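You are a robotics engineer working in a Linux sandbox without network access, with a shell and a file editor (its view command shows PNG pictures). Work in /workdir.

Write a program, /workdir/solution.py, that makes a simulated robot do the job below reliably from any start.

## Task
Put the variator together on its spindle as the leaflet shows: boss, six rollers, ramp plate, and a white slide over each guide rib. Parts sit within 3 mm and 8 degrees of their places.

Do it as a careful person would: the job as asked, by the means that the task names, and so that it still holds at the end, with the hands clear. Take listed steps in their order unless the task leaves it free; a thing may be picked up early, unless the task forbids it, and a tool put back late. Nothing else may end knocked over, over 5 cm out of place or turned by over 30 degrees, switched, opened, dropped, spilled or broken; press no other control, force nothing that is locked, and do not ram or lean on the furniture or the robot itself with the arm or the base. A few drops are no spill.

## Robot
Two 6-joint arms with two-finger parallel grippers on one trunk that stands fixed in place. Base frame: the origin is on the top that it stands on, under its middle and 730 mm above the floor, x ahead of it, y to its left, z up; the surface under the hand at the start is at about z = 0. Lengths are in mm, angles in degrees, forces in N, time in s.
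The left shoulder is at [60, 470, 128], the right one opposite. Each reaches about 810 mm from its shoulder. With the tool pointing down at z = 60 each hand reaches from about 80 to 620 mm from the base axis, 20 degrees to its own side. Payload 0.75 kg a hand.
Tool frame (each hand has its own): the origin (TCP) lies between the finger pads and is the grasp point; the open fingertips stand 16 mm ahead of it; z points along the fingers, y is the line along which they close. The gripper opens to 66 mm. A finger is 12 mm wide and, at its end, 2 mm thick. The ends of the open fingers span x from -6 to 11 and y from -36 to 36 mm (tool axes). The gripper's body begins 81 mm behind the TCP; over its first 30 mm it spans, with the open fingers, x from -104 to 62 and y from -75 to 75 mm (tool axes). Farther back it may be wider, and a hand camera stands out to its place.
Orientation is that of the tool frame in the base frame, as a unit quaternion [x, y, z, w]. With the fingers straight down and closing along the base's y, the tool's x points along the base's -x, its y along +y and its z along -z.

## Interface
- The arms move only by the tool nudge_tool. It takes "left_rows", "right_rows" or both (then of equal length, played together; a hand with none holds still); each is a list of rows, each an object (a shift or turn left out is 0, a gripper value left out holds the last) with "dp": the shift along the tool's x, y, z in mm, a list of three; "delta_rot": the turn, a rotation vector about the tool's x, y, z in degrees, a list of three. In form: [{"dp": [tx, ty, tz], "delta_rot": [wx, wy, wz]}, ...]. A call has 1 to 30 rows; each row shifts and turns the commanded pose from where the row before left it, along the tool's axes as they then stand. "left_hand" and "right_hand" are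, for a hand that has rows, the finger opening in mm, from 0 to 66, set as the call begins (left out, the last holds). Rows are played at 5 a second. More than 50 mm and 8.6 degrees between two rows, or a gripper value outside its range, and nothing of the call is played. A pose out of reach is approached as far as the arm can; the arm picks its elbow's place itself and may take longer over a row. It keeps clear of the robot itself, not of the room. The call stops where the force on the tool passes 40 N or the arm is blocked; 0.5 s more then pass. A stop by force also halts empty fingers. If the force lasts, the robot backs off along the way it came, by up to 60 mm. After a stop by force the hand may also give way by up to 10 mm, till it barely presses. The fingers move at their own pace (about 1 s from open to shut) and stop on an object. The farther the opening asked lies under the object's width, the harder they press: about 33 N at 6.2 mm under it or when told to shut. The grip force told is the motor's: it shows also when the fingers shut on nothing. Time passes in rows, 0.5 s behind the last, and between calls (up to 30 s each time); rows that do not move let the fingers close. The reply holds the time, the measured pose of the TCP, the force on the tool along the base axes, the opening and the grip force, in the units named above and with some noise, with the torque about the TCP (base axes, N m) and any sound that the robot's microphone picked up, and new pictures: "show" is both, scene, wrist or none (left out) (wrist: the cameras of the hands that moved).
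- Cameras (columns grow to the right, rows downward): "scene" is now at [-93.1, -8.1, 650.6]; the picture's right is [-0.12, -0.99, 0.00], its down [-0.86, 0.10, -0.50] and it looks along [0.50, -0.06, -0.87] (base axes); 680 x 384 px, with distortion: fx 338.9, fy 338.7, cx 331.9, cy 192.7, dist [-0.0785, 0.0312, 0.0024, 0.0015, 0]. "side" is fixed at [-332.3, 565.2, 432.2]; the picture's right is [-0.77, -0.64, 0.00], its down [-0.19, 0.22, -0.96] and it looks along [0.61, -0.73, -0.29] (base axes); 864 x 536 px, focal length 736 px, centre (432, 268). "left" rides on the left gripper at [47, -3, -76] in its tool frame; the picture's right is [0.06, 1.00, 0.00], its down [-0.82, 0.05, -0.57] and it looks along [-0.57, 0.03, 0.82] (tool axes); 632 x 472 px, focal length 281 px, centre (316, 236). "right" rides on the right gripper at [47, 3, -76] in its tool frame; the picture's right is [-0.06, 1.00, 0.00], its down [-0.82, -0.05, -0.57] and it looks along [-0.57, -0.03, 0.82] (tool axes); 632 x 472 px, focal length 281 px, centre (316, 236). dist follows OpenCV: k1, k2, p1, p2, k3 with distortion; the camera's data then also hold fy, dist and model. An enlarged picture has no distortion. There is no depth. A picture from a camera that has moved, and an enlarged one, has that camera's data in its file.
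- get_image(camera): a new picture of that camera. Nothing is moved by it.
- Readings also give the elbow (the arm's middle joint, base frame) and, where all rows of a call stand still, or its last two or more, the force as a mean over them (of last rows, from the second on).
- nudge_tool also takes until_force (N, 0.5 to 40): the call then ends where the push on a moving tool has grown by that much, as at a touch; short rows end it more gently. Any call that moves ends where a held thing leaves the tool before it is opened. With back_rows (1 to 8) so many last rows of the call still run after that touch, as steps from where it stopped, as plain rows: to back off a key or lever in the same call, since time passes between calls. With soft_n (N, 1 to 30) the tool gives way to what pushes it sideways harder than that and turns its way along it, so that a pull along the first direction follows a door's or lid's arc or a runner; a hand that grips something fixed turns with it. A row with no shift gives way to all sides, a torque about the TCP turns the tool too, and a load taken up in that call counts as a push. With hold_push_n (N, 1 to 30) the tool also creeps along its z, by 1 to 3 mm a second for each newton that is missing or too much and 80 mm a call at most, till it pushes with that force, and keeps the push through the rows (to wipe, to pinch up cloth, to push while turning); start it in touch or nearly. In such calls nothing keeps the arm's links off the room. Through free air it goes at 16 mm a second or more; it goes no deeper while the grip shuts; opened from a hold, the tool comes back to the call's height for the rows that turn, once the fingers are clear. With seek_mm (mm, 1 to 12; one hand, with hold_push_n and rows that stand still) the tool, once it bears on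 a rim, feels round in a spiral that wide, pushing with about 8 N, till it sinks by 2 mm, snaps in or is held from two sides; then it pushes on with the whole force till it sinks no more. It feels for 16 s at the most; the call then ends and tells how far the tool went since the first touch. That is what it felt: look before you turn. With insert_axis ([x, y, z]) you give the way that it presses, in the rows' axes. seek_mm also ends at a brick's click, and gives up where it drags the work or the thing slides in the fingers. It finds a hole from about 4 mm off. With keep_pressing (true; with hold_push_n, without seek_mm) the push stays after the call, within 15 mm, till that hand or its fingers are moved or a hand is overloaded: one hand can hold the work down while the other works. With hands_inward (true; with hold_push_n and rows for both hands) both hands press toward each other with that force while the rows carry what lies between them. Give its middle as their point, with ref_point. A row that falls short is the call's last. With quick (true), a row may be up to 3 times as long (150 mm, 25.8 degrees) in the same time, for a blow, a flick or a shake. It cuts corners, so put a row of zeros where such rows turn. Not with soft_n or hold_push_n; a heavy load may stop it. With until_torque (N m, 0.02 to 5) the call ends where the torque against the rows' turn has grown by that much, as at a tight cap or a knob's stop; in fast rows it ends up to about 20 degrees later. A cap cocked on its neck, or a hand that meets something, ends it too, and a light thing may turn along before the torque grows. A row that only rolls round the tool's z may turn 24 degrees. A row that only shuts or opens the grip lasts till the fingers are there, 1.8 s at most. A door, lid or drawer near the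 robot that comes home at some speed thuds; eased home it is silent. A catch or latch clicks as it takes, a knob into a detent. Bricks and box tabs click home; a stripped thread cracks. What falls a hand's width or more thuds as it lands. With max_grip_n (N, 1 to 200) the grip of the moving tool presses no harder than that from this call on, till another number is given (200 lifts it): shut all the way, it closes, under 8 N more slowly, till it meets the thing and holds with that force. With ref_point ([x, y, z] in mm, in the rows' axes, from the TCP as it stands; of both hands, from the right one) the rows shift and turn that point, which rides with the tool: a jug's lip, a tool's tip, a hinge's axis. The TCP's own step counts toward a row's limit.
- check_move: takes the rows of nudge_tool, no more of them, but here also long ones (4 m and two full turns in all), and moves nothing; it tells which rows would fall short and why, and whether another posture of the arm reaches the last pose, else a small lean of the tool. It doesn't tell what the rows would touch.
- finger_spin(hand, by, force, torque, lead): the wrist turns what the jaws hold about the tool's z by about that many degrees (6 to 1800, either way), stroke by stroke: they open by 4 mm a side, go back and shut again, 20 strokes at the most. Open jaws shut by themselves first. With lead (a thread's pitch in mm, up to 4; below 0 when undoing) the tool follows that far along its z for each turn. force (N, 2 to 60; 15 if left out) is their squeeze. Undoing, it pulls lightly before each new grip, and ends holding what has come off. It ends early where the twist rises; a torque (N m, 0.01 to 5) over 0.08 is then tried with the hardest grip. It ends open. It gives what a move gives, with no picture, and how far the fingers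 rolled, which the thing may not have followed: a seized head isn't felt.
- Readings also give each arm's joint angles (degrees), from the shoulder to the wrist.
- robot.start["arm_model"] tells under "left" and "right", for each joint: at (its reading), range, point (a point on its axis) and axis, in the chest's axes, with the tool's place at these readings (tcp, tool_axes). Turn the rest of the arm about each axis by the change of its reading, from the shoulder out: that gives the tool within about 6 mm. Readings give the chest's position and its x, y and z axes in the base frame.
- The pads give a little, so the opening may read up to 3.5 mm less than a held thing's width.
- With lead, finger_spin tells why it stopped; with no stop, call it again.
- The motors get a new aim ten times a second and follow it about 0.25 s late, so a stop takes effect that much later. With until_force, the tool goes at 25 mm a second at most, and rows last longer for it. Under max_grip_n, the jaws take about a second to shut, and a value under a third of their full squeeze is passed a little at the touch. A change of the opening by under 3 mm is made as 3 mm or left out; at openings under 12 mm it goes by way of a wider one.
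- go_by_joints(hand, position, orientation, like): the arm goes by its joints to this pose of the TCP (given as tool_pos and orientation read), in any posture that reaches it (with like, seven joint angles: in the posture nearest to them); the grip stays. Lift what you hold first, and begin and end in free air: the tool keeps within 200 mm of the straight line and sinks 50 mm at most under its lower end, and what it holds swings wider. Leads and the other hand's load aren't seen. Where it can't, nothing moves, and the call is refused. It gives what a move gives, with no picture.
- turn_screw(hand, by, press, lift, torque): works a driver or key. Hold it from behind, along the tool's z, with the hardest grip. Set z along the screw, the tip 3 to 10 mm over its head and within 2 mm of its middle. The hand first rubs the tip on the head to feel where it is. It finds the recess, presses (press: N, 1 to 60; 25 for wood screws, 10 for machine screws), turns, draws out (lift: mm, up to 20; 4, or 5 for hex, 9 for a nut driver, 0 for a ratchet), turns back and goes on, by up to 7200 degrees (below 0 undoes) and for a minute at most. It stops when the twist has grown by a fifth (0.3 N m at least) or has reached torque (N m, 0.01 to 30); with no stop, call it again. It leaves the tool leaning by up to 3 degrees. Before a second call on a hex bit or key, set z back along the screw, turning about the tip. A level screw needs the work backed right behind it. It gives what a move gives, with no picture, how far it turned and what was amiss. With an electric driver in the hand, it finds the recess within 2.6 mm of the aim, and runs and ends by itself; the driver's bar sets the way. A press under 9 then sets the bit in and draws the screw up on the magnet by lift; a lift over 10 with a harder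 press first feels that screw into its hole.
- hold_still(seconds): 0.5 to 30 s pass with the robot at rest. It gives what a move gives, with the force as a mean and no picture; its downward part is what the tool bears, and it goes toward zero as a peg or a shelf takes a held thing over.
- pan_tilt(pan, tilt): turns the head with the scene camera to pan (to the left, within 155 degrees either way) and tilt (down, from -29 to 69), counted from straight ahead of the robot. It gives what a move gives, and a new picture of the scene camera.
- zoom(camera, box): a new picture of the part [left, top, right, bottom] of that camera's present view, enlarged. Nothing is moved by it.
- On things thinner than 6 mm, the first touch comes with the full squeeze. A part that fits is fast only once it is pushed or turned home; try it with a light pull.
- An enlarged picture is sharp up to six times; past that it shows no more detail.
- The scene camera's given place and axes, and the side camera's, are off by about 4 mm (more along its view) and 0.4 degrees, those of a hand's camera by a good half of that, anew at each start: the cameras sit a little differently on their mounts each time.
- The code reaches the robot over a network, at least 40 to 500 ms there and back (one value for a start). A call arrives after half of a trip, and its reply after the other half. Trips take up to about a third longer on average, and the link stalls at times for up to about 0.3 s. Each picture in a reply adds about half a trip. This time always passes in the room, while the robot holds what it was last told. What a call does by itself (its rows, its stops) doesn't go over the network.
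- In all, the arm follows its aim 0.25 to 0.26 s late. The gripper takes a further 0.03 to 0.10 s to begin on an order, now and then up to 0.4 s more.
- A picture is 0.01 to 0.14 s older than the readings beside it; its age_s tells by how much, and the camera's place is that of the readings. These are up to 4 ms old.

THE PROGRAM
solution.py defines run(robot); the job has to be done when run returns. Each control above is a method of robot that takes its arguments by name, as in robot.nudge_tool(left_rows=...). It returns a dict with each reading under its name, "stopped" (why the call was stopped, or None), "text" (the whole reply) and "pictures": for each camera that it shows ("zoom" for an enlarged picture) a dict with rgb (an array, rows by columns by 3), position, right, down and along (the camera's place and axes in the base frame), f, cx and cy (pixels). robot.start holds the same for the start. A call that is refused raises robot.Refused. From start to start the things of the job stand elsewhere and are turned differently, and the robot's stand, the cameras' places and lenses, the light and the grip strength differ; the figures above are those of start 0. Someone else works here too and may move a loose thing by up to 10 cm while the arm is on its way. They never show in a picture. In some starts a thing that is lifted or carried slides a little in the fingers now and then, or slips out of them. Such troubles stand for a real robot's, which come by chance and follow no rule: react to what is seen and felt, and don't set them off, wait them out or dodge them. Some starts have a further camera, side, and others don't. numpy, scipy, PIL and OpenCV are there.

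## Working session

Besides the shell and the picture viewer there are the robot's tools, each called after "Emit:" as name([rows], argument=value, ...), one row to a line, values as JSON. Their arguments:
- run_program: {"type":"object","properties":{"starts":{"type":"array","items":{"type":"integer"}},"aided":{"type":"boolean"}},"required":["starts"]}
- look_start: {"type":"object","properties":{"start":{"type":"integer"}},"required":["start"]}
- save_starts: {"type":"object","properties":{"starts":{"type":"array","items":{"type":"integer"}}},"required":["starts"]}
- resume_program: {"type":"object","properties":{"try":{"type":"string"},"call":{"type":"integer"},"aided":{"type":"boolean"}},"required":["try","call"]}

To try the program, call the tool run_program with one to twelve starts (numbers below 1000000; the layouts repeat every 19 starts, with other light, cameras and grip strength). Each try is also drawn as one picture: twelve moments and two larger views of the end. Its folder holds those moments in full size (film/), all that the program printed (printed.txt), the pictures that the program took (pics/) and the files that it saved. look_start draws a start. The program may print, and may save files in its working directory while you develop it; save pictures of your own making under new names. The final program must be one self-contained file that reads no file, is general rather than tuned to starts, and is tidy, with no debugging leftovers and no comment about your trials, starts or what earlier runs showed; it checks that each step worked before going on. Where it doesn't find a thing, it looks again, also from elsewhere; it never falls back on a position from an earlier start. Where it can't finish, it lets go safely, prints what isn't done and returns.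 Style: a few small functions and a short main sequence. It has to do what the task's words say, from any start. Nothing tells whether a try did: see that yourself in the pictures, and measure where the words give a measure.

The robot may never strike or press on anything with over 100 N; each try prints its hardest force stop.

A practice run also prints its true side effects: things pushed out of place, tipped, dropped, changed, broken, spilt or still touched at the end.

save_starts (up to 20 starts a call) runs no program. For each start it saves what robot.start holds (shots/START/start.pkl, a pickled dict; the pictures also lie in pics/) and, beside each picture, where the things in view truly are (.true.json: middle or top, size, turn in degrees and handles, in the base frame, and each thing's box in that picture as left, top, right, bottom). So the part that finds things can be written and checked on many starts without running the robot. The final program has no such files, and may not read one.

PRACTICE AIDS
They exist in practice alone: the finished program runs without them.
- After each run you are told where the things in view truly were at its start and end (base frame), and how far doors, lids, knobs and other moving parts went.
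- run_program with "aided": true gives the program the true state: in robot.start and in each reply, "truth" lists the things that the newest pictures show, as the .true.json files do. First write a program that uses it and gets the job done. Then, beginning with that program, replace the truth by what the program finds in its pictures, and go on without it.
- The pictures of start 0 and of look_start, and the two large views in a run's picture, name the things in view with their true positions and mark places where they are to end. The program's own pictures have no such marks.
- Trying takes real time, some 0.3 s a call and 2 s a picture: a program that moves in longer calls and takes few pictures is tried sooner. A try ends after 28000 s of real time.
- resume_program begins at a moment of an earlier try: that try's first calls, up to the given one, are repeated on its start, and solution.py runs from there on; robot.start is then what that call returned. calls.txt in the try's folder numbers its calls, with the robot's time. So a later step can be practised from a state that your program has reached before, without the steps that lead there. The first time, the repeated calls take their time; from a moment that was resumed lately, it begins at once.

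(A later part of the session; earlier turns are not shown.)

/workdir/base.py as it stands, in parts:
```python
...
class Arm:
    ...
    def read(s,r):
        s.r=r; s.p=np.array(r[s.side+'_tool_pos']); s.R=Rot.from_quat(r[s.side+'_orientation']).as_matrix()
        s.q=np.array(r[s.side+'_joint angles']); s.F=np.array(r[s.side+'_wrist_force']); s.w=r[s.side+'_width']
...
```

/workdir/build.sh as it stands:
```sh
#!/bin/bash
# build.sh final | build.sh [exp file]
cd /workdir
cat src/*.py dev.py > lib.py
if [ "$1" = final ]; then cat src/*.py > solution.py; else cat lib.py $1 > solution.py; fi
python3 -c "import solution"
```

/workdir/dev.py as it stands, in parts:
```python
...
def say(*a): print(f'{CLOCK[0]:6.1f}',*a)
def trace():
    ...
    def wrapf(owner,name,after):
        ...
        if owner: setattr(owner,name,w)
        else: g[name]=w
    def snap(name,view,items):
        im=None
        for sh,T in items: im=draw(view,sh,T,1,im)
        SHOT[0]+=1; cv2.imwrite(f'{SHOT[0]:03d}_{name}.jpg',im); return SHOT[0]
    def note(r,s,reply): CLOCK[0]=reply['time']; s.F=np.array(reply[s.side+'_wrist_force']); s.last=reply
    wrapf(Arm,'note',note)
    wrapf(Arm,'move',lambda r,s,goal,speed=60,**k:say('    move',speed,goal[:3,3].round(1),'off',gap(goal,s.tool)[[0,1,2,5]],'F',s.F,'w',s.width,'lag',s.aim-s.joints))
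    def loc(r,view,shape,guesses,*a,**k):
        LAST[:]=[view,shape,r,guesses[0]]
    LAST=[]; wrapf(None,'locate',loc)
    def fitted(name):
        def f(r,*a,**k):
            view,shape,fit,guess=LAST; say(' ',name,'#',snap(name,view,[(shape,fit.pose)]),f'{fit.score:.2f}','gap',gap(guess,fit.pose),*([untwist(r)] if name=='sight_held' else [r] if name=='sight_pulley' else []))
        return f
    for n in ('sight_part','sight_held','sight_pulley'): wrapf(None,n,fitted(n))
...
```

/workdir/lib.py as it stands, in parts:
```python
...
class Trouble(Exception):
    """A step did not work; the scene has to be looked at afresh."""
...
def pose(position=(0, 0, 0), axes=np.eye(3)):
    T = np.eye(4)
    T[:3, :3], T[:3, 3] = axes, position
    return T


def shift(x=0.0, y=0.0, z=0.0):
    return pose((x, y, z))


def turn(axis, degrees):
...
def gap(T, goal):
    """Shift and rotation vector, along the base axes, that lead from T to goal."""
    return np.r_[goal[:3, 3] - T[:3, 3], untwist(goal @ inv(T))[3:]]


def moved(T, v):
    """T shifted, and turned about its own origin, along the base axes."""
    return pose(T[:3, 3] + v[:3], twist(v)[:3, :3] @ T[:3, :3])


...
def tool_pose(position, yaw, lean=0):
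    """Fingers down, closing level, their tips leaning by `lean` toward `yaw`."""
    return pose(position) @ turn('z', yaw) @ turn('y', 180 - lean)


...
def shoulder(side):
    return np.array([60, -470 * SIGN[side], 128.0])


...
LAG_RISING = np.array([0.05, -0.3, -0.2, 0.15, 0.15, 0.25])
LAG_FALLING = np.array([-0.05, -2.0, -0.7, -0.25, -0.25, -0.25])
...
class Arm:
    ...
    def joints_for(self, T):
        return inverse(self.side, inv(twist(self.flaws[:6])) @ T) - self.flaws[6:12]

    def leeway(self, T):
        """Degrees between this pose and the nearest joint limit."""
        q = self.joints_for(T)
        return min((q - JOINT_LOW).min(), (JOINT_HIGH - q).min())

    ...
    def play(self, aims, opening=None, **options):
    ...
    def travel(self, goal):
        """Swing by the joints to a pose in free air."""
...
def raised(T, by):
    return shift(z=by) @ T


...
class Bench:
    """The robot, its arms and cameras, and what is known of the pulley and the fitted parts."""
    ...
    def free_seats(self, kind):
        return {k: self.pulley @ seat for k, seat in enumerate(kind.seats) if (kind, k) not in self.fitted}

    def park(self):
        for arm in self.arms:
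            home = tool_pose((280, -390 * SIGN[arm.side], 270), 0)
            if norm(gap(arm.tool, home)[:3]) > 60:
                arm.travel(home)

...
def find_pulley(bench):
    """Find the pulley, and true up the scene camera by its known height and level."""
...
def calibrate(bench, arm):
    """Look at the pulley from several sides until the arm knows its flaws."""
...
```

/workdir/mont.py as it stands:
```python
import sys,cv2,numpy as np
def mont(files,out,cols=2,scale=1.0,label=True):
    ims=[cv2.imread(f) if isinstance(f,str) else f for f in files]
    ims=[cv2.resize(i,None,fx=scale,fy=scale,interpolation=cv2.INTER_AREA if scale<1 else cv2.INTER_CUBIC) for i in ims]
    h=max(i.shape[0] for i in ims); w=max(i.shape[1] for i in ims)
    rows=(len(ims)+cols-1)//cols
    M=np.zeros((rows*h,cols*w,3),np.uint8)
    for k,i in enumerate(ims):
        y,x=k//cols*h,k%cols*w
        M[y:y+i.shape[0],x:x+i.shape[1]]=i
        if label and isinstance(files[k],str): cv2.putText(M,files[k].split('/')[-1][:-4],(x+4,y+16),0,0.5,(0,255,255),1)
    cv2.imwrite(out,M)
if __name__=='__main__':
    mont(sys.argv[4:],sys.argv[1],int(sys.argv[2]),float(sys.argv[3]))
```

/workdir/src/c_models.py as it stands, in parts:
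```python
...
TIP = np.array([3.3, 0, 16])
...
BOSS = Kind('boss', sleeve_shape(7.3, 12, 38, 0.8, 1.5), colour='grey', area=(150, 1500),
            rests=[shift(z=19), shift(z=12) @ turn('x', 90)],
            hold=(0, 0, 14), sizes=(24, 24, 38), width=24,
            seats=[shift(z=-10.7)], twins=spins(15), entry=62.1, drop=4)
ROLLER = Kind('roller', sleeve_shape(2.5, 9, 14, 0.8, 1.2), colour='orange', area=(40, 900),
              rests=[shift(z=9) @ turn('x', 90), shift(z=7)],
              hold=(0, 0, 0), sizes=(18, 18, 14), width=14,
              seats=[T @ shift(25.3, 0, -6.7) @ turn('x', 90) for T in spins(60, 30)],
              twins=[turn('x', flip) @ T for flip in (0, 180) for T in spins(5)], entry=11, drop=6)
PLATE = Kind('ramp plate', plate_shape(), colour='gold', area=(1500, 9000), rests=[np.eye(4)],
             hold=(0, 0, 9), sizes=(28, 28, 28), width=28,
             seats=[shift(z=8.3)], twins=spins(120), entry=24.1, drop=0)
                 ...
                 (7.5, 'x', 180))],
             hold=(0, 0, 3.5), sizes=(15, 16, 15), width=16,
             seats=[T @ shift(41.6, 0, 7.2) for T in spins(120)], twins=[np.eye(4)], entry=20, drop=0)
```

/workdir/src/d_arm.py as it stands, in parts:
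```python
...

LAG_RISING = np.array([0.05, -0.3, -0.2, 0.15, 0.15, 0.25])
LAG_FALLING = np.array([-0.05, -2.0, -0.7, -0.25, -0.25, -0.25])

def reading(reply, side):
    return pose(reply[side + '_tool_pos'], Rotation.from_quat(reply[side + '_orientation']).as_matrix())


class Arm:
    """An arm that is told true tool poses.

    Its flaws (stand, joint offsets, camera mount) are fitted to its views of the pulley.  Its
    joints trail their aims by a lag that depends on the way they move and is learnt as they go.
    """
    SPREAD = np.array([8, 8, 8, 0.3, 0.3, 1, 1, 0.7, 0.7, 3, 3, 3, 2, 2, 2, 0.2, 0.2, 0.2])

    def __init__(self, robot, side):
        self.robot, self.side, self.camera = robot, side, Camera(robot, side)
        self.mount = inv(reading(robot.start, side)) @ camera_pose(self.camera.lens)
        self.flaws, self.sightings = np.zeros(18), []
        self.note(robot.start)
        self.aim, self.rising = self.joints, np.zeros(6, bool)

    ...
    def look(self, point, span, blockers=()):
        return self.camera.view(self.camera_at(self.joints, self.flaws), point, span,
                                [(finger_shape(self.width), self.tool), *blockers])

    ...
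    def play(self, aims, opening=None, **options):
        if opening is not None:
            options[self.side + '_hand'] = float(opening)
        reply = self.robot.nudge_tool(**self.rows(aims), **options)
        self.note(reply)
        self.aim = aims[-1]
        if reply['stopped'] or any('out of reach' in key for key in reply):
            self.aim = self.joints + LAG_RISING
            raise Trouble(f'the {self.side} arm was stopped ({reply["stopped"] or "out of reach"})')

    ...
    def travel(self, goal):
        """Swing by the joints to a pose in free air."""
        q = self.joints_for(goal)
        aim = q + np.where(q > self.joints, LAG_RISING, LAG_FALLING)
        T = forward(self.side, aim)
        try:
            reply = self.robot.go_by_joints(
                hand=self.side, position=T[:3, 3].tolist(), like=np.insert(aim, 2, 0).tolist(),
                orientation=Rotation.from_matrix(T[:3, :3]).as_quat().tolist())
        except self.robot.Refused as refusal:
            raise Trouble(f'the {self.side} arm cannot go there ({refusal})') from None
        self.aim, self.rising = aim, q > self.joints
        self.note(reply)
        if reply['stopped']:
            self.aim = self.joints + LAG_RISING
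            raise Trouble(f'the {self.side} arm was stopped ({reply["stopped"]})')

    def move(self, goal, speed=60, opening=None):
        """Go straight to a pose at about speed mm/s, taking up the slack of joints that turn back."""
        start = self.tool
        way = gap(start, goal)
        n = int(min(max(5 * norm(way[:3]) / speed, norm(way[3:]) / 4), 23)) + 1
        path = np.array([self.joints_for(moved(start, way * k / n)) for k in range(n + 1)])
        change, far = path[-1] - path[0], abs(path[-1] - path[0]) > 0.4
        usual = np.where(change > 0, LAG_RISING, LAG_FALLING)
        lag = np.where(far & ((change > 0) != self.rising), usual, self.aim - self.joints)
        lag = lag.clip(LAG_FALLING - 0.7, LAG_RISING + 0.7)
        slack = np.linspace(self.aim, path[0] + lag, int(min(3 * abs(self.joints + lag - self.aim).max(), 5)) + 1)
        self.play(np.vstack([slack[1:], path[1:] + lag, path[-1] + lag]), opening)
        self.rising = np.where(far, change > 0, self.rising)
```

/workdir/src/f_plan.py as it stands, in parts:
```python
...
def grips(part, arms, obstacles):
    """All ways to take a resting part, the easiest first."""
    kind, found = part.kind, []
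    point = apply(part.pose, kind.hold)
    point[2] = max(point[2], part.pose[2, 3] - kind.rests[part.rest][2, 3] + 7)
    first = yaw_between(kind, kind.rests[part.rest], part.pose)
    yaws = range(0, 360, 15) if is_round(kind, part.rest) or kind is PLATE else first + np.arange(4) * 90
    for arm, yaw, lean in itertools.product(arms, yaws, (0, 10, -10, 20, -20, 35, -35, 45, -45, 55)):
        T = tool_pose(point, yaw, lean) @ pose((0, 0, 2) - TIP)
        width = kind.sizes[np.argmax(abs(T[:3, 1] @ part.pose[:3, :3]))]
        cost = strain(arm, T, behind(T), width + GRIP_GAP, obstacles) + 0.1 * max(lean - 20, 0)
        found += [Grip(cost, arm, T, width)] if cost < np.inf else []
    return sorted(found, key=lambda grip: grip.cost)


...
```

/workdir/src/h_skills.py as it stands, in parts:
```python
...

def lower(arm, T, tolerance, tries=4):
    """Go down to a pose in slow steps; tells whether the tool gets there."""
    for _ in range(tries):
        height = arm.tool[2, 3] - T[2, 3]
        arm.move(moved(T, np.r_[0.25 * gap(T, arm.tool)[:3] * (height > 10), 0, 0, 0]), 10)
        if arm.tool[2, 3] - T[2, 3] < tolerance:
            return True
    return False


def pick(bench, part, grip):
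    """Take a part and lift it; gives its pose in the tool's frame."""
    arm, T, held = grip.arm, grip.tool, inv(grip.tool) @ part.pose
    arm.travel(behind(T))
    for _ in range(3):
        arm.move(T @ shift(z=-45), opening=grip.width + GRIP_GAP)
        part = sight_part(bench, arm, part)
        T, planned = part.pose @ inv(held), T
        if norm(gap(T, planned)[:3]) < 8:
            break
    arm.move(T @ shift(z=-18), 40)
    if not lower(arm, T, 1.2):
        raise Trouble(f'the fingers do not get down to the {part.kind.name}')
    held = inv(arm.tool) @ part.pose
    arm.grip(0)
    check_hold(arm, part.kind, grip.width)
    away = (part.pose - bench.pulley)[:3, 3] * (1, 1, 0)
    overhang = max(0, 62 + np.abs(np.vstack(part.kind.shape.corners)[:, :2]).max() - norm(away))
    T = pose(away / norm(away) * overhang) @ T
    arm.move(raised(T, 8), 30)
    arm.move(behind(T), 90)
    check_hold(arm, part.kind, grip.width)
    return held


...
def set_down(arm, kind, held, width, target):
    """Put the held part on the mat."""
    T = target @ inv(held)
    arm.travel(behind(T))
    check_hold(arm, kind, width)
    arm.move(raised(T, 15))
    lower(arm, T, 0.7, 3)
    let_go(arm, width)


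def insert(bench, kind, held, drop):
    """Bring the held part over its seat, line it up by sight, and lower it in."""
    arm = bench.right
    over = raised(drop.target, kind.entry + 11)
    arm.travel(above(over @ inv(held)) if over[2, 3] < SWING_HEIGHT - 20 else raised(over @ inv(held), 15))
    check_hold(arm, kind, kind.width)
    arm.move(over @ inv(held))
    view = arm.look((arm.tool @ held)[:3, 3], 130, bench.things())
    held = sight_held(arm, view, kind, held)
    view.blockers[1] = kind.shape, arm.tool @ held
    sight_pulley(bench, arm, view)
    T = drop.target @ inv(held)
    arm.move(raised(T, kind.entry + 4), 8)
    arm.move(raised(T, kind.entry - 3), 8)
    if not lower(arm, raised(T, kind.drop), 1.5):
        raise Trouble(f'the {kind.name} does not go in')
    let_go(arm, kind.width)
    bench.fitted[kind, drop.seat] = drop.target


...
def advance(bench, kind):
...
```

Emit:
run_program(starts=[29])

```text
start 29: the program crashed; ended at 132 s after 88 calls; force stops 0; side effects: vario roller0 is still touched; picture: runs/019_start29/film.png
truly, at the start (base frame, mm): variator boss middle [180.0, -128.0, 19.0], turned -97.0 degrees; ramp plate middle [441.0, -357.0, 7.0], turned 107.0 degrees; roller weight middle [322.0, 31.0, 9.0], turned -162.0 degrees; roller weight middle [482.0, -162.0, 9.0], turned -14.0 degrees; roller weight middle [480.0, 15.0, 9.0], turned 100.0 degrees; roller weight middle [240.0, 8.0, 9.0], turned -124.0 degrees; roller weight middle [181.0, 51.0, 9.0], turned 45.0 degrees; roller weight middle [487.0, -71.0, 9.0], turned -17.0 degrees; plate slide middle [205.0, -89.0, 8.0], turned -119.0 degrees; plate slide middle [439.0, -37.0, 8.0], turned -3.0 degrees; plate slide middle [407.0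, -26.0, 8.0], turned 90.0 degrees; new float middle [272.0, 135.0, 11.0], turned -90.0 degrees; cracked float middle [427.0, 230.0, 11.0], turned -90.0 degrees; roller holder middle [292.0, -245.0, 5.0], turned -90.0 degrees; leaflet middle [621.0, -190.0, 133.0], turned -90.0 degrees; leaflet middle [621.0, 260.0, 133.0], turned -90.0 degrees
truly, at the end (base frame, mm): variator boss middle [337.0, -70.0, 39.0], turned 120.0 degrees; ramp plate middle [441.0, -357.0, 7.0], turned 107.0 degrees; roller weight middle [363.0, -70.0, 54.0], turned -180.0 degrees; roller weight middle [482.0, -162.0, 9.0], turned -14.0 degrees; roller weight middle [480.0, 15.0, 9.0], turned 100.0 degrees; roller weight middle [349.0, -48.0, 43.0], turned -120.0 degrees; roller weight middle [181.0, 51.0, 9.0], turned 45.0 degrees; roller weight middle [487.0, -71.0, 9.0], turned -17.0 degrees; plate slide middle [205.0, -89.0, 8.0], turned -119.0 degrees; plate slide middle [439.0, -37.0, 8.0], turned -3.0 degrees; plate slide middle [407.0, -26.0, 8.0], turned 90.0 degrees; roller holder middle [292.0, -245.0, 5.0], turned -90.0 degrees; new float middle [272.0, 135.0, 11.0], turned -90.0 degrees; float bowl middle [282.0, 430.0, 22.0], turned -90.0 degrees; jet baffle middle [267.0, 360.0, 5.0], turned -90.0 degrees; bowl nut middle [327.0, 365.0, 7.0], turned -90.0 degrees
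9  0.    0.   -0.11]
 106.5     move 40 [307.6  30.8  41.3] off [ 1.56 -0.12 -0.07  0.32] F [0.8 0.8 3.1] w 22.0 lag [-0.12 -0.51  0.19 -0.04 -0.37  0.12]
 108.7     move 10 [310.2  31.5  28. ] off [ 0.29 -0.25  0.57  0.02] F [0.  1.2 1.8] w 22.0 lag [-0.1  -0.25 -0.21  0.04  0.02  0.09]
 110.1     move 10 [310.6  31.8  23.6] off [-0.8  -2.93 -5.01  0.16] F [-3.8 -8.8  0.2] w 22.0 lag [-0.09 -0.41 -0.87  0.17  0.17  0.2 ]
 113.6     move 30 [310.6  31.8  31.6] off [-0.4  -1.09 -2.99 -0.09] F [ 1.3  1.6 -3.7] w 13.0 lag [ 0.01 -2.14 -1.   -0.18  0.32  0.08]
 115.8     move 90 [291.4  25.3 138. ] off [ 0.57 -0.97  0.73 -0.11] F [ 0.3  0.4 -2.2] w 13.0 lag [ 0.1  -2.01 -1.08 -0.05  0.22  0.03]
 119.8     move 60 [348.5 -70.4  72.3] off [-0.11 -0.59  0.5  -0.19] F [0.8 1.3 1.6] w 13.0 lag [ 0.14 -0.09 -0.34 -0.15  0.12 -0.1 ]
 119.8   sight_held # 13 0.54 gap [ 0.2  -2.11 -1.73  0.31  7.86  0.11] [  5.64  -0.48  11.04 -88.34 -13.8  -13.6 ]
 119.8   sight_pulley # 14 0.77 gap [-0.18 -0.11 -0.    0.05  0.13  0.03] 0.21158739544065946
 122.9     move 8 [347.1 -68.3  65.8] off [ 2.04  0.59  3.74 -0.11] F [ 3.3  7.1 -1. ] w 13.0 lag [ 0.25 -1.92  0.29 -0.35 -0.37  0.28]
 125.9     move 8 [347.1 -68.3  58.8] off [-0.03 -0.12  2.56 -0.16] F [-1.6 -2.8  8.3] w 13.0 lag [ 0.21 -0.02  0.32 -0.27 -0.57  0.1 ]
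 127.3     move 10 [347.1 -68.3  56.8] off [0.72 0.84 4.35 0.12] F [-2.  -1.3 12.8] w 13.0 lag [ 0.15  0.45  0.3   0.05 -0.46 -0.02]
 128.7     move 10 [347.1 -68.3  56.8] off [0.63 0.9  4.23 0.23] F [-3.  -1.  17.8] w 13.0 lag [-0.01  0.91  0.13  0.69 -0.2  -0.35]
 130.2     move 10 [347.1 -68.3  56.8] off [0.81 0.94 4.34 0.42] F [-3.6 -5.  13.1] w 13.0 lag [-0.11  0.77  0.27  0.53 -0.3  -0.14]
 131.8     move 10 [347.1 -68.3  56.8] off [0.8  0.97 4.27 0.22] F [-3.5 -4.  16.1] w 13.0 lag [-0.11  0.76  0.48  0.58 -0.41  0.13]
Traceback (most recent call last):
  File "solution.py", line 1154, in run
    if bench.free_seats(kind): advance(bench,kind)
                               ~~~~~~~^^^^^^^^^^^^
  File "solution.py", line 1084, in advance
    insert(bench, kind, held, drop)
    ~~~~~~^^^^^^^^^^^^^^^^^^^^^^^^^
  File "solution.py", line 1055, in insert
    raise Trouble(f'the {kind.name} does not go in')
<run_path>.Trouble: the roller does not go in
```

```bash
cd /workdir && cut -c1-190 runs/019_start29/printed.txt | head -50; python3 mont.py v/a.png 3 0.75 runs/019_start29/{009,010,012,013,014}_*.jpg; ls runs/019_start29/film
```

```text
   8.5   sight_pulley # 1 0.73 gap [13.6   0.67 -1.5   2.62  2.49  4.44] 13.718727822483055
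  13.5   sight_pulley # 2 0.79 gap [-7.16 -1.21 -1.67  1.3   1.47  1.48] 7.47512199103947
  16.8   sight_pulley # 3 0.79 gap [0.86 0.1  0.28 1.63 1.33 1.38] 0.9119942110142361
  22.2   sight_pulley # 4 0.79 gap [ 0.41  0.02  0.07  0.09 -0.01 -0.08] 0.42001102026778214
  25.6   sight_pulley # 5 0.75 gap [ 0.24 -0.01 -0.27  0.04  0.04  0.06] 0.36520021163323313
  25.6 CAL right 5 [-2.05  1.    2.16  0.1   0.13 -0.47 -0.22 -0.25  0.33  2.21 -0.26 -0.75  0.53 -2.79 -4.27  0.01 -0.03 -0.03] pulley [331.26 -67.96  49.5 ]
  27.7   recognise boss 0.52 [294. -42.  12.] rest 1
  27.7   recognise boss 0.56 [ 174. -126.   19.] rest 0
  27.7 PLAN boss [ 174. -126.   19.] rest 0 right yaw 75 lean 0 w 24 cost 0.7 -> seat 0 [331. -68.  39.] lean 0 cost 4.3
  32.3     move 60 [ 174.6 -122.9   92. ] off [0.92 2.13 0.3  0.15] F [0.3 2.  2.3] w 32.0 lag [ 0.05 -0.32  0.07  0.16 -0.1  -0.09]
  32.3   sight_part # 6 0.68 gap [ 1.03  1.31 -3.87 -0.13 -0.31  0.1 ]
  34.1     move 40 [ 175.7 -121.6   61.1] off [-1.7 -0.7  1.5  0.3] F [0.1 0.2 2.5] w 32.0 lag [-0.11 -0.05  0.01  0.05 -0.45  0.1 ]
  36.5     move 10 [ 175.2 -121.7   48. ] off [-0.41  0.33 -0.62 -0.11] F [0.4 1.  3.1] w 32.0 lag [-0.15 -0.13 -0.01 -0.04 -0.32 -0.01]
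  37.8     move 10 [ 175.7 -121.6   43.1] off [ 0.51 -0.45  0.96 -0.07] F [0.3 1.6 1.8] w 32.0 lag [-0.01  0.12 -0.16 -0.14 -0.23  0.12]
  41.3     move 30 [ 175.7 -121.6   51.1] off [ 0.62 -0.84  2.72 -0.02] F [ 0.3  1.3 -4.2] w 23.0 lag [ 0.09 -1.41 -0.94 -0.12  0.18  0.2 ]
  43.1     move 90 [ 175.7 -121.6  138. ] off [-0.18  0.34 -1.58 -0.05] F [ 0.7  0.1 -3.9] w 23.0 lag [-0.01 -1.63 -0.97 -0.01  0.3   0.02]
  46.7     move 60 [331.5 -71.  140.9] off [ 0.67 -0.16 -2.1  -0.26] F [-2.8 -3.1 -1.3] w 22.7 lag [ 0.05 -0.96 -0.39 -0.05 -0.33  0.19]
  46.7   sight_held # 7 0.46 gap [-0.65  1.09  2.69  2.18  0.39 -0.  ] [   4.29    0.21   26.25  108.28 -141.29   -2.13]
  46.7   sight_pulley # 8 0.80 gap [-0.29 -0.01 -0.03  0.12  0.07  0.  ] 0.29292434186458094
  48.9     move 8 [331.9 -71.1 131.3] off [ 1.2   0.25  3.19 -0.33] F [-2.6 -4.3 -1.5] w 22.7 lag [ 0.11 -0.34 -0.78  0.05  0.39 -0.11]
  51.3     move 8 [331.9 -71.1 124.3] off [ 0.47 -0.24 -0.99  0.19] F [-2.5 -2.1 -0.3] w 22.7 lag [ 0.15 -0.26 -0.52  0.1   0.16  0.1 ]
  56.2     move 10 [332.1 -71.1  82.7] off [ 0.51 -0.75  2.52  0.12] F [-0.7 -2.7  3.6] w 22.7 lag [ 0.18 -0.27 -0.01  0.27 -0.64  0.23]
  58.4     move 10 [332.1 -71.3  73.2] off [ 0.48 -1.02 -3.11 -0.13] F [-0.1 -1.8  6.2] w 22.7 lag [ 0.31 -0.55 -0.16  0.24 -0.5   0.24]
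  62.8     move 30 [330.8 -71.2  90.4] off [-1.85 -0.5  -0.89 -0.05] F [-0.1  0.1 -2.3] w 27.7 lag [ 0.06 -1.91 -1.03  0.04  0.16  0.15]
  64.1     move 90 [328.9 -71.7 138. ] off [-0.33  0.57  0.53 -0.1 ] F [-0.1  0.7 -3. ] w 27.7 lag [-0.03 -1.97 -0.83  0.11  0.01 -0.04]
  66.3   recognise roller 0.63 [234.  10.   9.] rest 0
  66.3 PLAN roller [234.  10.   9.] rest 0 right yaw 56 lean 0 w 14 cost 1.4 -> seat 0 [344. -46.  43.] lean 15 cost 7.5
  71.9     move 60 [236.1  13.   68. ] off [ 0.87 -0.5  -1.26 -0.04] F [0.  1.6 2.5] w 21.6 lag [-0.03 -0.45  0.15 -0.14 -0.42 -0.03]
  71.9   sight_part # 9 0.61 gap [-0.08 -0.01  1.52 -0.24 -0.36  0.64]
  73.7     move 40 [235.9  13.   42.5] off [ 1.64 -0.77 -1.37 -0.17] F [0.8 1.9 1.5] w 21.6 lag [ 0.15 -0.62  0.17 -0.09 -0.41 -0.04]
  75.9     move 10 [236.4  12.8  28.7] off [-0.42  0.79 -1.12  0.17] F [0.9 1.9 1.6] w 21.6 lag [-0.01 -0.8   0.28  0.15 -0.31 -0.11]
  77.1     move 10 [235.9  13.   24.5] off [-0.59 -0.52 -0.76  0.14] F [1.1 3.2 1.2] w 21.6 lag [-0.14 -0.59 -0.27  0.39  0.21 -0.19]
  80.4     move 30 [235.9  13.   32.5] off [-0.85 -0.17 -2.65  0.14] F [-0.4  0.4 -2.9] w 13.0 lag [-0.2  -2.43 -0.46  0.39 -0.13 -0.1 ]
  82.6     move 90 [235.9  13.  138. ] off [ 0.82  0.61  0.95 -0.08] F [ 0.6  0.2 -3. ] w 13.0 lag [-0.14 -2.55 -0.07  0.41 -0.29 -0.12]
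  86.8     move 60 [343.2 -46.8  78.2] off [ 0.12 -0.75 -1.27 -0.26] F [0.5 1.2 1.5] w 13.0 lag [ 0.03 -0.22 -0.06  0.3  -0.15 -0.38]
  86.8   sight_held # 10 0.64 gap [ 1.29  2.17 -2.91  6.9  -4.05  0.03] [   0.93   -0.18   16.71    8.25  123.06 -123.37]
  86.8   sight_pulley # 11 0.68 gap [ 0.05 -0.21  0.31  0.08 -0.03 -0.06] 0.3785027191374767
  88.8     move 8 [343.1 -46.9  74.5] off [ 0.81 -1.73 -1.21 -0.49] F [-3.3 -5.5 -0.1] w 13.0 lag [ 0.22 -0.19 -0.99 -0.29  0.28 -0.03]
  90.5     move 8 [343.1 -46.9  67.5] off [ 2.57  2.21  2.18 -0.02] F [-1.  -1.3  1.1] w 13.0 lag [ 0.21 -0.37 -0.28  0.02 -0.28 -0.16]
  91.9     move 10 [343.1 -46.9  65.5] off [0.58 1.01 0.19 0.21] F [1.6 1.4 2.2] w 13.0 lag [ 0.13 -0.4  -0.14  0.21 -0.03 -0.08]
  95.6     move 30 [341.9 -48.3  85.3] off [-0.65 -0.25 -1.07  0.1 ] F [ 0.7  0.6 -3. ] w 18.0 lag [ 0.08 -2.05 -0.82  0.17  0.16 -0.03]
  97.0     move 90 [341.2 -48.6 138. ] off [-0.58  0.54  1.03  0.36] F [ 0.2  0.1 -2.5] w 18.0 lag [ 0.09 -2.08 -0.56 -0.1  -0.11  0.38]
  98.7   recognise roller 0.57 [316.  33.   9.] rest 0
  98.7 PLAN roller [316.  33.   9.] rest 0 right yaw -161 lean -10 w 14 cost 2.6 -> seat 5 [357. -68.  43.] lean -15 cost 7.5
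 104.7     move 60 [302.8  28.8  66.5] off [-0.26  2.33  2.98  0.35] F [0.6 0.9 2.5] w 22.0 lag [-0.23 -0.65  0.65 -0.18 -0.9  -0.21]
 104.7   sight_part # 12 0.69 gap [ 0.35  0.47  1.39  0.    0.   -0.11]
 106.5     move 40 [307.6  30.8  41.3] off [ 1.56 -0.12 -0.07  0.32] F [0.8 0.8 3.1] w 22.0 lag [-0.12 -0.51  0.19 -0.04 -0.37  0.12]
 108.7     move 10 [310.2  31.5  28. ] off [ 0.29 -0.25  0.57  0.02] F [0.  1.2 1.8] w 22.0 lag [-0.1  -0.25 -0.21  0.04  0.02  0.09]
 110.1     move 10 [310.6  31.8  23.6] off [-0.8  -2.93 -5.01  0.16] F [-3.8 -8.8  0.2] w 22.0 lag [-0.09 -0.41 -0.87  0.17  0.17  0.2 ]
 113.6     move 30 [310.6  31.8  31.6] off [-0.4  -1.09 -2.99 -0.09] F [ 1.3  1.6 -3.7] w 13.0 lag [ 0.01 -2.14 -1.   -0.18  0.32  0.08]
00_0s.png
01_12s.png
02_28s.png
03_39s.png
04_51s.png
05_64s.png
06_69s.png
07_83s.png
08_96s.png
09_109s.png
10_123s.png
11_132s.png
```

View /workdir/v/a.png

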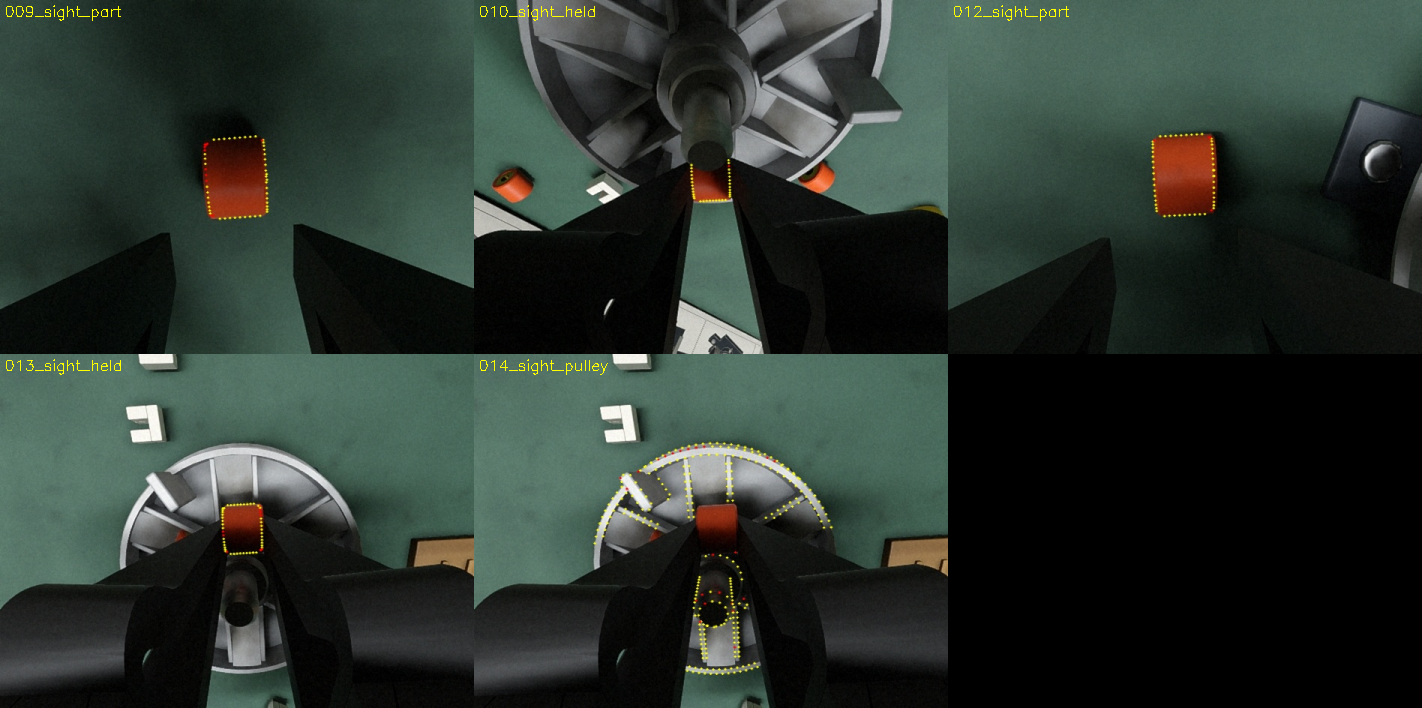

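```bash
cd /workdir && cat > exp.py <<'E'
def run(robot):
    b=Bench(robot); b.park(); arm=b.right; rng=np.random.default_rng(1); out=[]
    def mv(goal,speed,tag):
        start=arm.tool; way=gap(start,goal); n=int(min(5*norm(way[:3])/speed,27))+1
        path=np.array([arm.joints_for(moved(start,way*(k+1)/n)) for k in range(n)])
        q0=arm.joints; ch=path[-1]-q0
        mid,half=(LAG_RISING+LAG_FALLING)/2,(LAG_RISING-LAG_FALLING)/2
        lag=mid+half*np.clip(ch/.3,-1,1)
        arm.play(np.vstack([path+lag,path[-1]+lag]))
        out.append((tag,speed,q0,path[-1],arm.aim,arm.joints,goal,arm.tool))
    for k in range(36):
        while 1:
            T=tool_pose((rng.uniform(180,440),rng.uniform(-300,20),105),rng.uniform(-60,170),rng.choice([0,15,-15]))
            if arm.leeway(T)>5 and arm.leeway(raised(T,90))>5: break
        try: arm.travel(raised(T,100))
        except Trouble: continue
        mv(raised(T,60),60,0); sp=(10,25,50)[k%3]
        for z in (40,20,10,0): mv(raised(T,z),sp,z)
    pickle.dump(out,open('log.pkl','wb'))
E
./build.sh exp.py
```

```text
(no output)
```

Emit:
run_program(starts=[29,20])

```text
start 29: the program ran to its end; ended at 394 s after 218 calls; force stops 0; side effects: none; picture: runs/020_start29/film.png
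truly, at the start (base frame, mm): variator boss middle [180.0, -128.0, 19.0], turned -97.0 degrees; ramp plate middle [441.0, -357.0, 7.0], turned 107.0 degrees; roller weight middle [322.0, 31.0, 9.0], turned -162.0 degrees; roller weight middle [482.0, -162.0, 9.0], turned -14.0 degrees; roller weight middle [480.0, 15.0, 9.0], turned 100.0 degrees; roller weight middle [240.0, 8.0, 9.0], turned -124.0 degrees; roller weight middle [181.0, 51.0, 9.0], turned 45.0 degrees; roller weight middle [487.0, -71.0, 9.0], turned -17.0 degrees; plate slide middle [205.0, -89.0, 8.0], turned -119.0 degrees; plate slide middle [439.0, -37.0, 8.0], turned -3.0 degrees; plate slide middle [407.0, -26.0, 8.0], turned 90.0 degrees; new float middle [272.0, 135.0, 11.0], turned -90.0 degrees; cracked float middle [427.0, 230.0, 11.0], turned -90.0 degrees; roller holder middle [292.0, -245.0, 5.0], turned -90.0 degrees; leaflet middle [621.0, -190.0, 133.0], turned -90.0 degrees; leaflet middle [621.0, 260.0, 133.0], turned -90.0 degrees
truly, at the end (base frame, mm): variator boss middle [180.0, -128.0, 19.0], turned -97.0 degrees; ramp plate middle [441.0, -357.0, 7.0], turned 107.0 degrees; roller weight middle [322.0, 31.0, 9.0], turned -162.0 degrees; roller weight middle [482.0, -162.0, 9.0], turned -14.0 degrees; roller weight middle [480.0, 15.0, 9.0], turned 100.0 degrees; roller weight middle [240.0, 8.0, 9.0], turned -124.0 degrees; roller weight middle [181.0, 51.0, 9.0], turned 45.0 degrees; roller weight middle [487.0, -71.0, 9.0], turned -17.0 degrees; plate slide middle [205.0, -89.0, 8.0], turned -119.0 degrees; plate slide middle [439.0, -37.0, 8.0], turned -3.0 degrees; plate slide middle [407.0, -26.0, 8.0], turned 90.0 degrees; leaflet middle [621.0, -190.0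, 133.0], turned -90.0 degrees; roller holder middle [292.0, -245.0, 5.0], turned -90.0 degrees; float bowl middle [282.0, 430.0, 22.0], turned -90.0 degrees; jet baffle middle [267.0, 360.0, 5.0], turned -90.0 degrees; bowl nut middle [327.0, 365.0, 7.0], turned -90.0 degrees

start 20: the program ran to its end; ended at 454 s after 218 calls; force stops 0; side effects: none; picture: runs/020_start20/film.png
truly, at the start (base frame, mm): variator boss middle [444.0, 33.0, 19.0], turned 123.0 degrees; ramp plate middle [429.0, -413.0, 7.0], turned -131.0 degrees; roller weight middle [321.0, -430.0, 9.0], turned 3.0 degrees; roller weight middle [205.0, -337.0, 17.0], turned 92.0 degrees; roller weight middle [259.0, -221.0, 17.0], turned 106.0 degrees; roller weight middle [398.0, -297.0, 7.0], turned -143.0 degrees; roller weight middle [437.0, -181.0, 9.0], turned -141.0 degrees; roller weight middle [272.0, -59.0, 9.0], turned -64.0 degrees; plate slide middle [181.0, -70.0, 8.0], turned -23.0 degrees; plate slide middle [231.0, -150.0, 8.0], turned 34.0 degrees; plate slide middle [438.0, -59.0, 8.0], turned -151.0 degrees; float bowl middle [282.0, 380.0, 22.0], turned -90.0 degrees; rocker carrier middle [395.0, 482.0, 21.0], turned -90.0 degrees; lapped cylinder head middle [340.0, 666.0, 76.0], turned -90.0 degrees; bowl nut middle [327.0, 315.0, 7.0], turned -90.0 degrees; jet baffle middle [267.0, 310.0, 5.0], turned -90.0 degrees
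truly, at the end (base frame, mm): variator boss middle [444.0, 33.0, 19.0], turned 123.0 degrees; ramp plate middle [429.0, -413.0, 7.0], turned -131.0 degrees; roller weight middle [321.0, -430.0, 9.0], turned 3.0 degrees; roller weight middle [205.0, -337.0, 17.0], turned 92.0 degrees; roller weight middle [259.0, -221.0, 17.0], turned 106.0 degrees; roller weight middle [398.0, -297.0, 7.0], turned -143.0 degrees; roller weight middle [437.0, -181.0, 9.0], turned -141.0 degrees; roller weight middle [272.0, -59.0, 9.0], turned -64.0 degrees; plate slide middle [181.0, -70.0, 8.0], turned -23.0 degrees; plate slide middle [231.0, -150.0, 8.0], turned 34.0 degrees; plate slide middle [438.0, -59.0, 8.0], turned -151.0 degrees; new float middle [272.0, 85.0, 11.0], turned -90.0 degrees; float bowl middle [282.0, 380.0, 22.0], turned -90.0 degrees; leaflet middle [621.0, -240.0, 133.0], turned -90.0 degrees; cracked float middle [427.0, 180.0, 11.0], turned -90.0 degrees; jet baffle middle [267.0, 310.0, 5.0], turned -90.0 degrees
```

```bash
cd /workdir && cat > t5.py <<'E'
import sys,glob
from lib import *
for f in sorted(glob.glob(f'runs/{sys.argv[1]}*/log.pkl')):
    L=pickle.load(open(f,'rb')); print(f)
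    tag,sp,q0,qg,aim,q,G,T=[np.array(x) for x in zip(*L)]
    err=np.array([gap(g,t)[:3]@turn('z',a[0])[:3,:3] for g,t,a in zip(G,T,q)])
    idx=np.arange(len(L))%5
    for s in (10,25,50):
        for nm,m in (('20mm',(idx==1)|(idx==2)),('10mm',idx>2)):
            m=m&(sp==s); print(s,nm,'mean',err[m].mean(0),'sd',err[m].std(0))
    m=idx==0; print('fast',err[m].mean(0),err[m].std(0))
    for i in (1,2,3,4): print('corr with previous',i,[round(np.corrcoef(err[idx==i,j],err[idx==i-1,j])[0,1],2) for j in range(3)])
    lag=aim-q; ch=qg-q0
    for j in range(6):
        print('q',j+1,end=' ')
        for lo,hi in ((-99,-1),(-1,-.3),(-.3,0),(0,.3),(.3,1),(1,99)):
            m=(ch[:,j]>lo)&(ch[:,j]<=hi)&(idx>0); print(f'{lag[m,j].mean():5.2f}±{lag[m,j].std():.2f}({m.sum():3d})' if m.sum() else ' '*15,end=' ')
        print()
    r=norm(G[:,:2,3]-shoulder('right')[:2],axis=1); m=idx>0
    print('lag vs reach',[np.polyfit(r[m]/100-4.5,lag[m,j],1) for j in (1,2,4)])
E
python3 t5.py 020
```

```text
runs/020_start20/log.pkl
10 20mm mean [0.66 0.24 0.73] sd [0.53 0.32 1.11]
10 10mm mean [0.87 0.24 1.13] sd [0.58 0.42 1.09]
25 20mm mean [0.77 0.49 1.03] sd [0.45 0.54 1.05]
25 10mm mean [0.65 0.33 1.2 ] sd [0.36 0.46 0.61]
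50 20mm mean [0.46 0.26 0.9 ] sd [0.66 0.33 0.86]
50 10mm mean [0.63 0.42 0.93] sd [0.45 0.29 0.78]
fast [0.4  0.14 1.08] [0.71 0.63 0.96]
corr with previous 1 [np.float64(-0.0), np.float64(0.65), np.float64(0.6)]
corr with previous 2 [np.float64(0.43), np.float64(0.63), np.float64(0.61)]
corr with previous 3 [np.float64(0.37), np.float64(0.66), np.float64(0.48)]
corr with previous 4 [np.float64(0.44), np.float64(0.51), np.float64(0.19)]
q 1                 -0.07±0.00(  1) -0.08±0.06(112)  0.00±0.04( 31)                                 
q 2                 -2.06±0.13(  3) -1.66±0.41(  2) -0.51±0.26( 15) -0.24±0.19( 73) -0.06±0.18( 51) 
q 3                                                                 -0.34±0.11(  9) -0.13±0.22(135) 
q 4                 -0.35±0.17( 10) -0.15±0.13( 57)  0.06±0.10( 59)  0.26±0.13( 18)                 
q 5 -0.14±0.22(144)                                                                                 
q 6 -0.35±0.11(  5) -0.16±0.20( 41) -0.09±0.21( 29)  0.06±0.16( 29)  0.26±0.23( 34)  0.29±0.22(  6) 
lag vs reach [array([-0.3 , -0.39]), array([ 0.02, -0.13]), array([-0.04, -0.15])]
runs/020_start29/log.pkl
10 20mm mean [ 1.14 -0.15  1.5 ] sd [0.52 0.39 0.88]
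10 10mm mean [ 1.55 -0.12  1.65] sd [0.62 0.51 0.79]
25 20mm mean [ 1.11 -0.39  1.47] sd [0.47 0.47 0.86]
25 10mm mean [ 1.23 -0.29  1.71] sd [0.51 0.45 0.71]
50 20mm mean [ 0.92 -0.25  1.3 ] sd [0.68 0.61 0.8 ]
50 10mm mean [ 1.08 -0.22  1.11] sd [0.66 0.68 0.94]
fast [ 0.6  -0.19  1.49] [0.45 0.6  0.84]
corr with previous 1 [np.float64(0.14), np.float64(0.71), np.float64(-0.04)]
corr with previous 2 [np.float64(0.32), np.float64(0.75), np.float64(0.21)]
corr with previous 3 [np.float64(0.6), np.float64(0.84), np.float64(0.08)]
corr with previous 4 [np.float64(0.61), np.float64(0.9), np.float64(0.16)]
q 1                                 -0.06±0.06( 80)  0.06±0.06( 64)                                 
q 2                 -2.27±0.13(  2) -1.54±0.40(  3) -0.41±0.23(  9) -0.20±0.16( 80) -0.09±0.13( 50) 
q 3                                                                 -0.37±0.05(  2) -0.06±0.24(142) 
q 4                 -0.23±0.12(  6) -0.16±0.11( 43)  0.14±0.12( 62)  0.36±0.14( 33)                 
q 5 -0.10±0.23(144)                                                                                 
q 6 -0.26±0.17(  3) -0.15±0.24( 42) -0.10±0.16( 23)  0.05±0.16( 38)  0.14±0.15( 34)  0.24±0.18(  4) 
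lag vs reach [array([-0.21, -0.32]), array([-0.05, -0.09]), array([-0. , -0.1])]
```

```bash
cd /workdir && python3 - <<'E'
p='src/d_arm.py'; s=open(p).read()
i=s.index('    def move(self')
s=s[:i]+'''    def move(self, goal, speed=60, opening=None):
        """Take up the joints' slack, then go straight to a pose at about speed mm/s."""
        start = self.tool
        way = gap(start, goal)
        n = int(min(max(5 * norm(way[:3]) / speed, norm(way[3:]) / 4), 24)) + 1
        path = np.array([self.joints_for(moved(start, way * k / n)) for k in range(n + 1)])
        aims = path + lag(path[-1] - path[0])
        slack = np.linspace(self.aim, aims[0], int(min(1.5 * abs(aims[0] - self.aim).max(), 3)) + 1)
        self.play(np.vstack([slack[1:], aims[1:], aims[-1]]), opening)

    def approach(self, *goals):
        """Go slowly from pose to pose, making up for errors; tells how far the last is missed."""
        trim = np.zeros(6)
        for goal in goals:
            self.move(moved(goal, trim), 25)
            trim += 0.5 * gap(self.tool, goal).clip(-2, 2)
        return gap(goal, self.tool)[:3]
'''
i=s.index('LAG_RISING = '); j=s.index('def reading(')
s=s[:i]+'''def lag(change):
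    """How far each joint's aim has to lie beyond the angle wanted, after this change."""
    falling, rising = np.array([[-0.08, -2.1, -0.8, -0.25, -0.12, -0.27], [0.08, -0.12, -0.1, 0.28, 0.15, 0.22]])
    return falling + (rising - falling) * np.clip(0.5 + change / 0.6, 0, 1)


'''+s[j:]
s=s.replace("self.aim, self.rising = self.joints, np.zeros(6, bool)","self.aim = self.joints")
s=s.replace("self.aim, self.rising = aim, q > self.joints","self.aim = aim")
s=s.replace("np.where(q > self.joints, LAG_RISING, LAG_FALLING)","lag(q - self.joints)").replace("LAG_RISING","lag(1)")
s=s.replace("  Its\n    joints trail their aims by a lag that depends on the way they move and is learnt as they go.","")
open(p,'w').write(s)
p='src/c_models.py'; s=open(p).read()
s=s.replace("hold=(0, 0, 14)","hold=(0, 0, 12)").replace("entry=62.1, drop=4","entry=62.1, drop=3").replace("entry=11, drop=6","entry=11, drop=4").replace("hold=(0, 0, 9)","hold=(0, 0, 7)").replace("hold=(0, 0, 3.5)","hold=(0, 0, 2)")
open(p,'w').write(s)
p='src/f_plan.py'; s=open(p).read()
s=s.replace("pose((0, 0, 2) - TIP)","pose(-TIP)").replace("[2, 3] + 7)","[2, 3] + 6)")
open(p,'w').write(s)
p='src/h_skills.py'; s=open(p).read()
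i=s.index('def lower('); j=s.index('def pick(')
s=s[:i]+s[j:]
s=s.replace('''    arm.move(T @ shift(z=-18), 40)
    if not lower(arm, T, 1.2):
        raise''','''    for tolerance in (1.3, 1.8, 2.5):
        if abs(arm.approach(*(T @ shift(z=-back) for back in (30, 14, 0)))).max() < tolerance:
            break
    else:
        raise''')
s=s.replace("    arm.move(raised(T, 15))\n    lower(arm, T, 0.7, 3)\n","    arm.approach(*(raised(T, height) for height in (25, 12, -1)))\n")
i=s.index("    arm.move(raised(T, kind.entry + 4), 8)"); j=s.index("        raise Trouble(f'the {kind.name} does not go in')")
s=s[:i]+'''    heights = np.r_[kind.entry + 5, np.arange(kind.entry - 6, kind.drop + 6, -15), kind.drop]
    if arm.approach(*(raised(T, height) for height in heights))[2] > 3.5:
'''+s[j:]
s=s.replace("kind.entry + 11)","kind.entry + 16)")
open(p,'w').write(s)
p='dev.py'; s=open(p).read()
s=s.replace(",'lag',s.aim-s.joints)",")")
s=s.replace("    def loc(","    wrapf(Arm,'approach',lambda r,s,*g:say('   approach',r))\n    def loc(")
open(p,'w').write(s)
E
cat > exp.py <<'E'
def run(robot):
    trace()
    bench=Bench(robot); find_pulley(bench); calibrate(bench,bench.right)
    try:
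      for kind in (BOSS,ROLLER,PLATE):
        for k in range(12):
            if bench.free_seats(kind): advance(bench,kind)
    except Trouble as e: print(e); return
    bench.park(); bench.look(bench.pulley[:3,3],150)
    print('\n'*1500)
E
./build.sh exp.py
```

```text
(no output)
```

Emit:
run_program(starts=[29])

```text
start 29: the program ran to its end; ended at 344 s after 244 calls; force stops 0; side effects: none; picture: runs/021_start29/film.png
truly, at the start (base frame, mm): variator boss middle [180.0, -128.0, 19.0], turned -97.0 degrees; ramp plate middle [441.0, -357.0, 7.0], turned 107.0 degrees; roller weight middle [322.0, 31.0, 9.0], turned -162.0 degrees; roller weight middle [482.0, -162.0, 9.0], turned -14.0 degrees; roller weight middle [480.0, 15.0, 9.0], turned 100.0 degrees; roller weight middle [240.0, 8.0, 9.0], turned -124.0 degrees; roller weight middle [181.0, 51.0, 9.0], turned 45.0 degrees; roller weight middle [487.0, -71.0, 9.0], turned -17.0 degrees; plate slide middle [205.0, -89.0, 8.0], turned -119.0 degrees; plate slide middle [439.0, -37.0, 8.0], turned -3.0 degrees; plate slide middle [407.0, -26.0, 8.0], turned 90.0 degrees; new float middle [272.0, 135.0, 11.0], turned -90.0 degrees; cracked float middle [427.0, 230.0, 11.0], turned -90.0 degrees; roller holder middle [292.0, -245.0, 5.0], turned -90.0 degrees; leaflet middle [621.0, -190.0, 133.0], turned -90.0 degrees; leaflet middle [621.0, 260.0, 133.0], turned -90.0 degrees
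truly, at the end (base frame, mm): variator boss middle [337.0, -70.0, 39.0], turned 117.0 degrees; ramp plate middle [337.0, -70.0, 65.0], turned 29.0 degrees; roller weight middle [364.0, -70.0, 43.0], turned 179.0 degrees; roller weight middle [351.0, -93.0, 43.0], turned 120.0 degrees; roller weight middle [324.0, -92.0, 43.0], turned -120.0 degrees; roller weight middle [349.0, -48.0, 43.0], turned -120.0 degrees; roller weight middle [325.0, -48.0, 43.0], turned 121.0 degrees; roller weight middle [311.0, -70.0, 43.0], turned 2.0 degrees; plate slide middle [205.0, -89.0, 8.0], turned -119.0 degrees; plate slide middle [439.0, -37.0, 8.0], turned -3.0 degrees; plate slide middle [407.0, -26.0, 8.0], turned 90.0 degrees; float bowl middle [282.0, 430.0, 22.0], turned -90.0 degrees; jet baffle middle [267.0, 360.0, 5.0], turned -90.0 degrees; bowl nut middle [327.0, 365.0, 7.0], turned -90.0 degrees; scrap tray middle [412.0, 370.0, 12.0], turned -90.0 degrees; roller holder middle [292.0, -245.0, 5.0], turned -90.0 degrees
 30 [ 438.9 -353.4   31.1] off [-1.37 -0.55  0.12  0.01] F [ 0.1 -0.2 -5.4] w 26.6
 327.9     move 90 [ 438.9 -353.4  138. ] off [-1.13 -0.96  0.74 -0.03] F [-0.5  0.3 -3.7] w 26.6
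 331.5     move 60 [333.5 -69.9 120.8] off [-1.31  0.3   0.86  0.38] F [1.4 0.9 1.2] w 26.6
 331.5   sight_held # 35 0.62 gap [ 0.38 -0.03  0.4  -0.21  0.2  -0.3 ] [   2.76   -0.05   22.53 -111.39 -140.98    0.02]
 331.5   sight_pulley # 36 0.63 gap [ 0.44  0.29 -0.39 -0.29  0.75  0.35] 0.6699052583888877
 333.5     move 25 [333.1 -69.9 109.4] off [-0.62  0.1  -2.89  0.06] F [0.5 1.6 0.6] w 26.6
 334.8     move 25 [333.4 -69.9  99.4] off [-0.09 -0.08  0.08  0.14] F [ 2.5  3.7 -0.2] w 26.6
 336.6     move 25 [333.3 -69.9  80.8] off [-0.    0.26 -0.66  0.13] F [ 1.3  1.5 10.6] w 26.6
 336.6    approach [ 0.2   0.27 -0.2 ]
 340.6     move 30 [333.2 -69.5 100.1] off [-0.19 -2.25  1.1   0.23] F [ 0.8  1.3 -3. ] w 31.7
 341.9     move 90 [333.  -71.7 138. ] off [-0.13 -2.21  1.43  0.14] F [-0.1  0.8 -2.8] w 31.7
```

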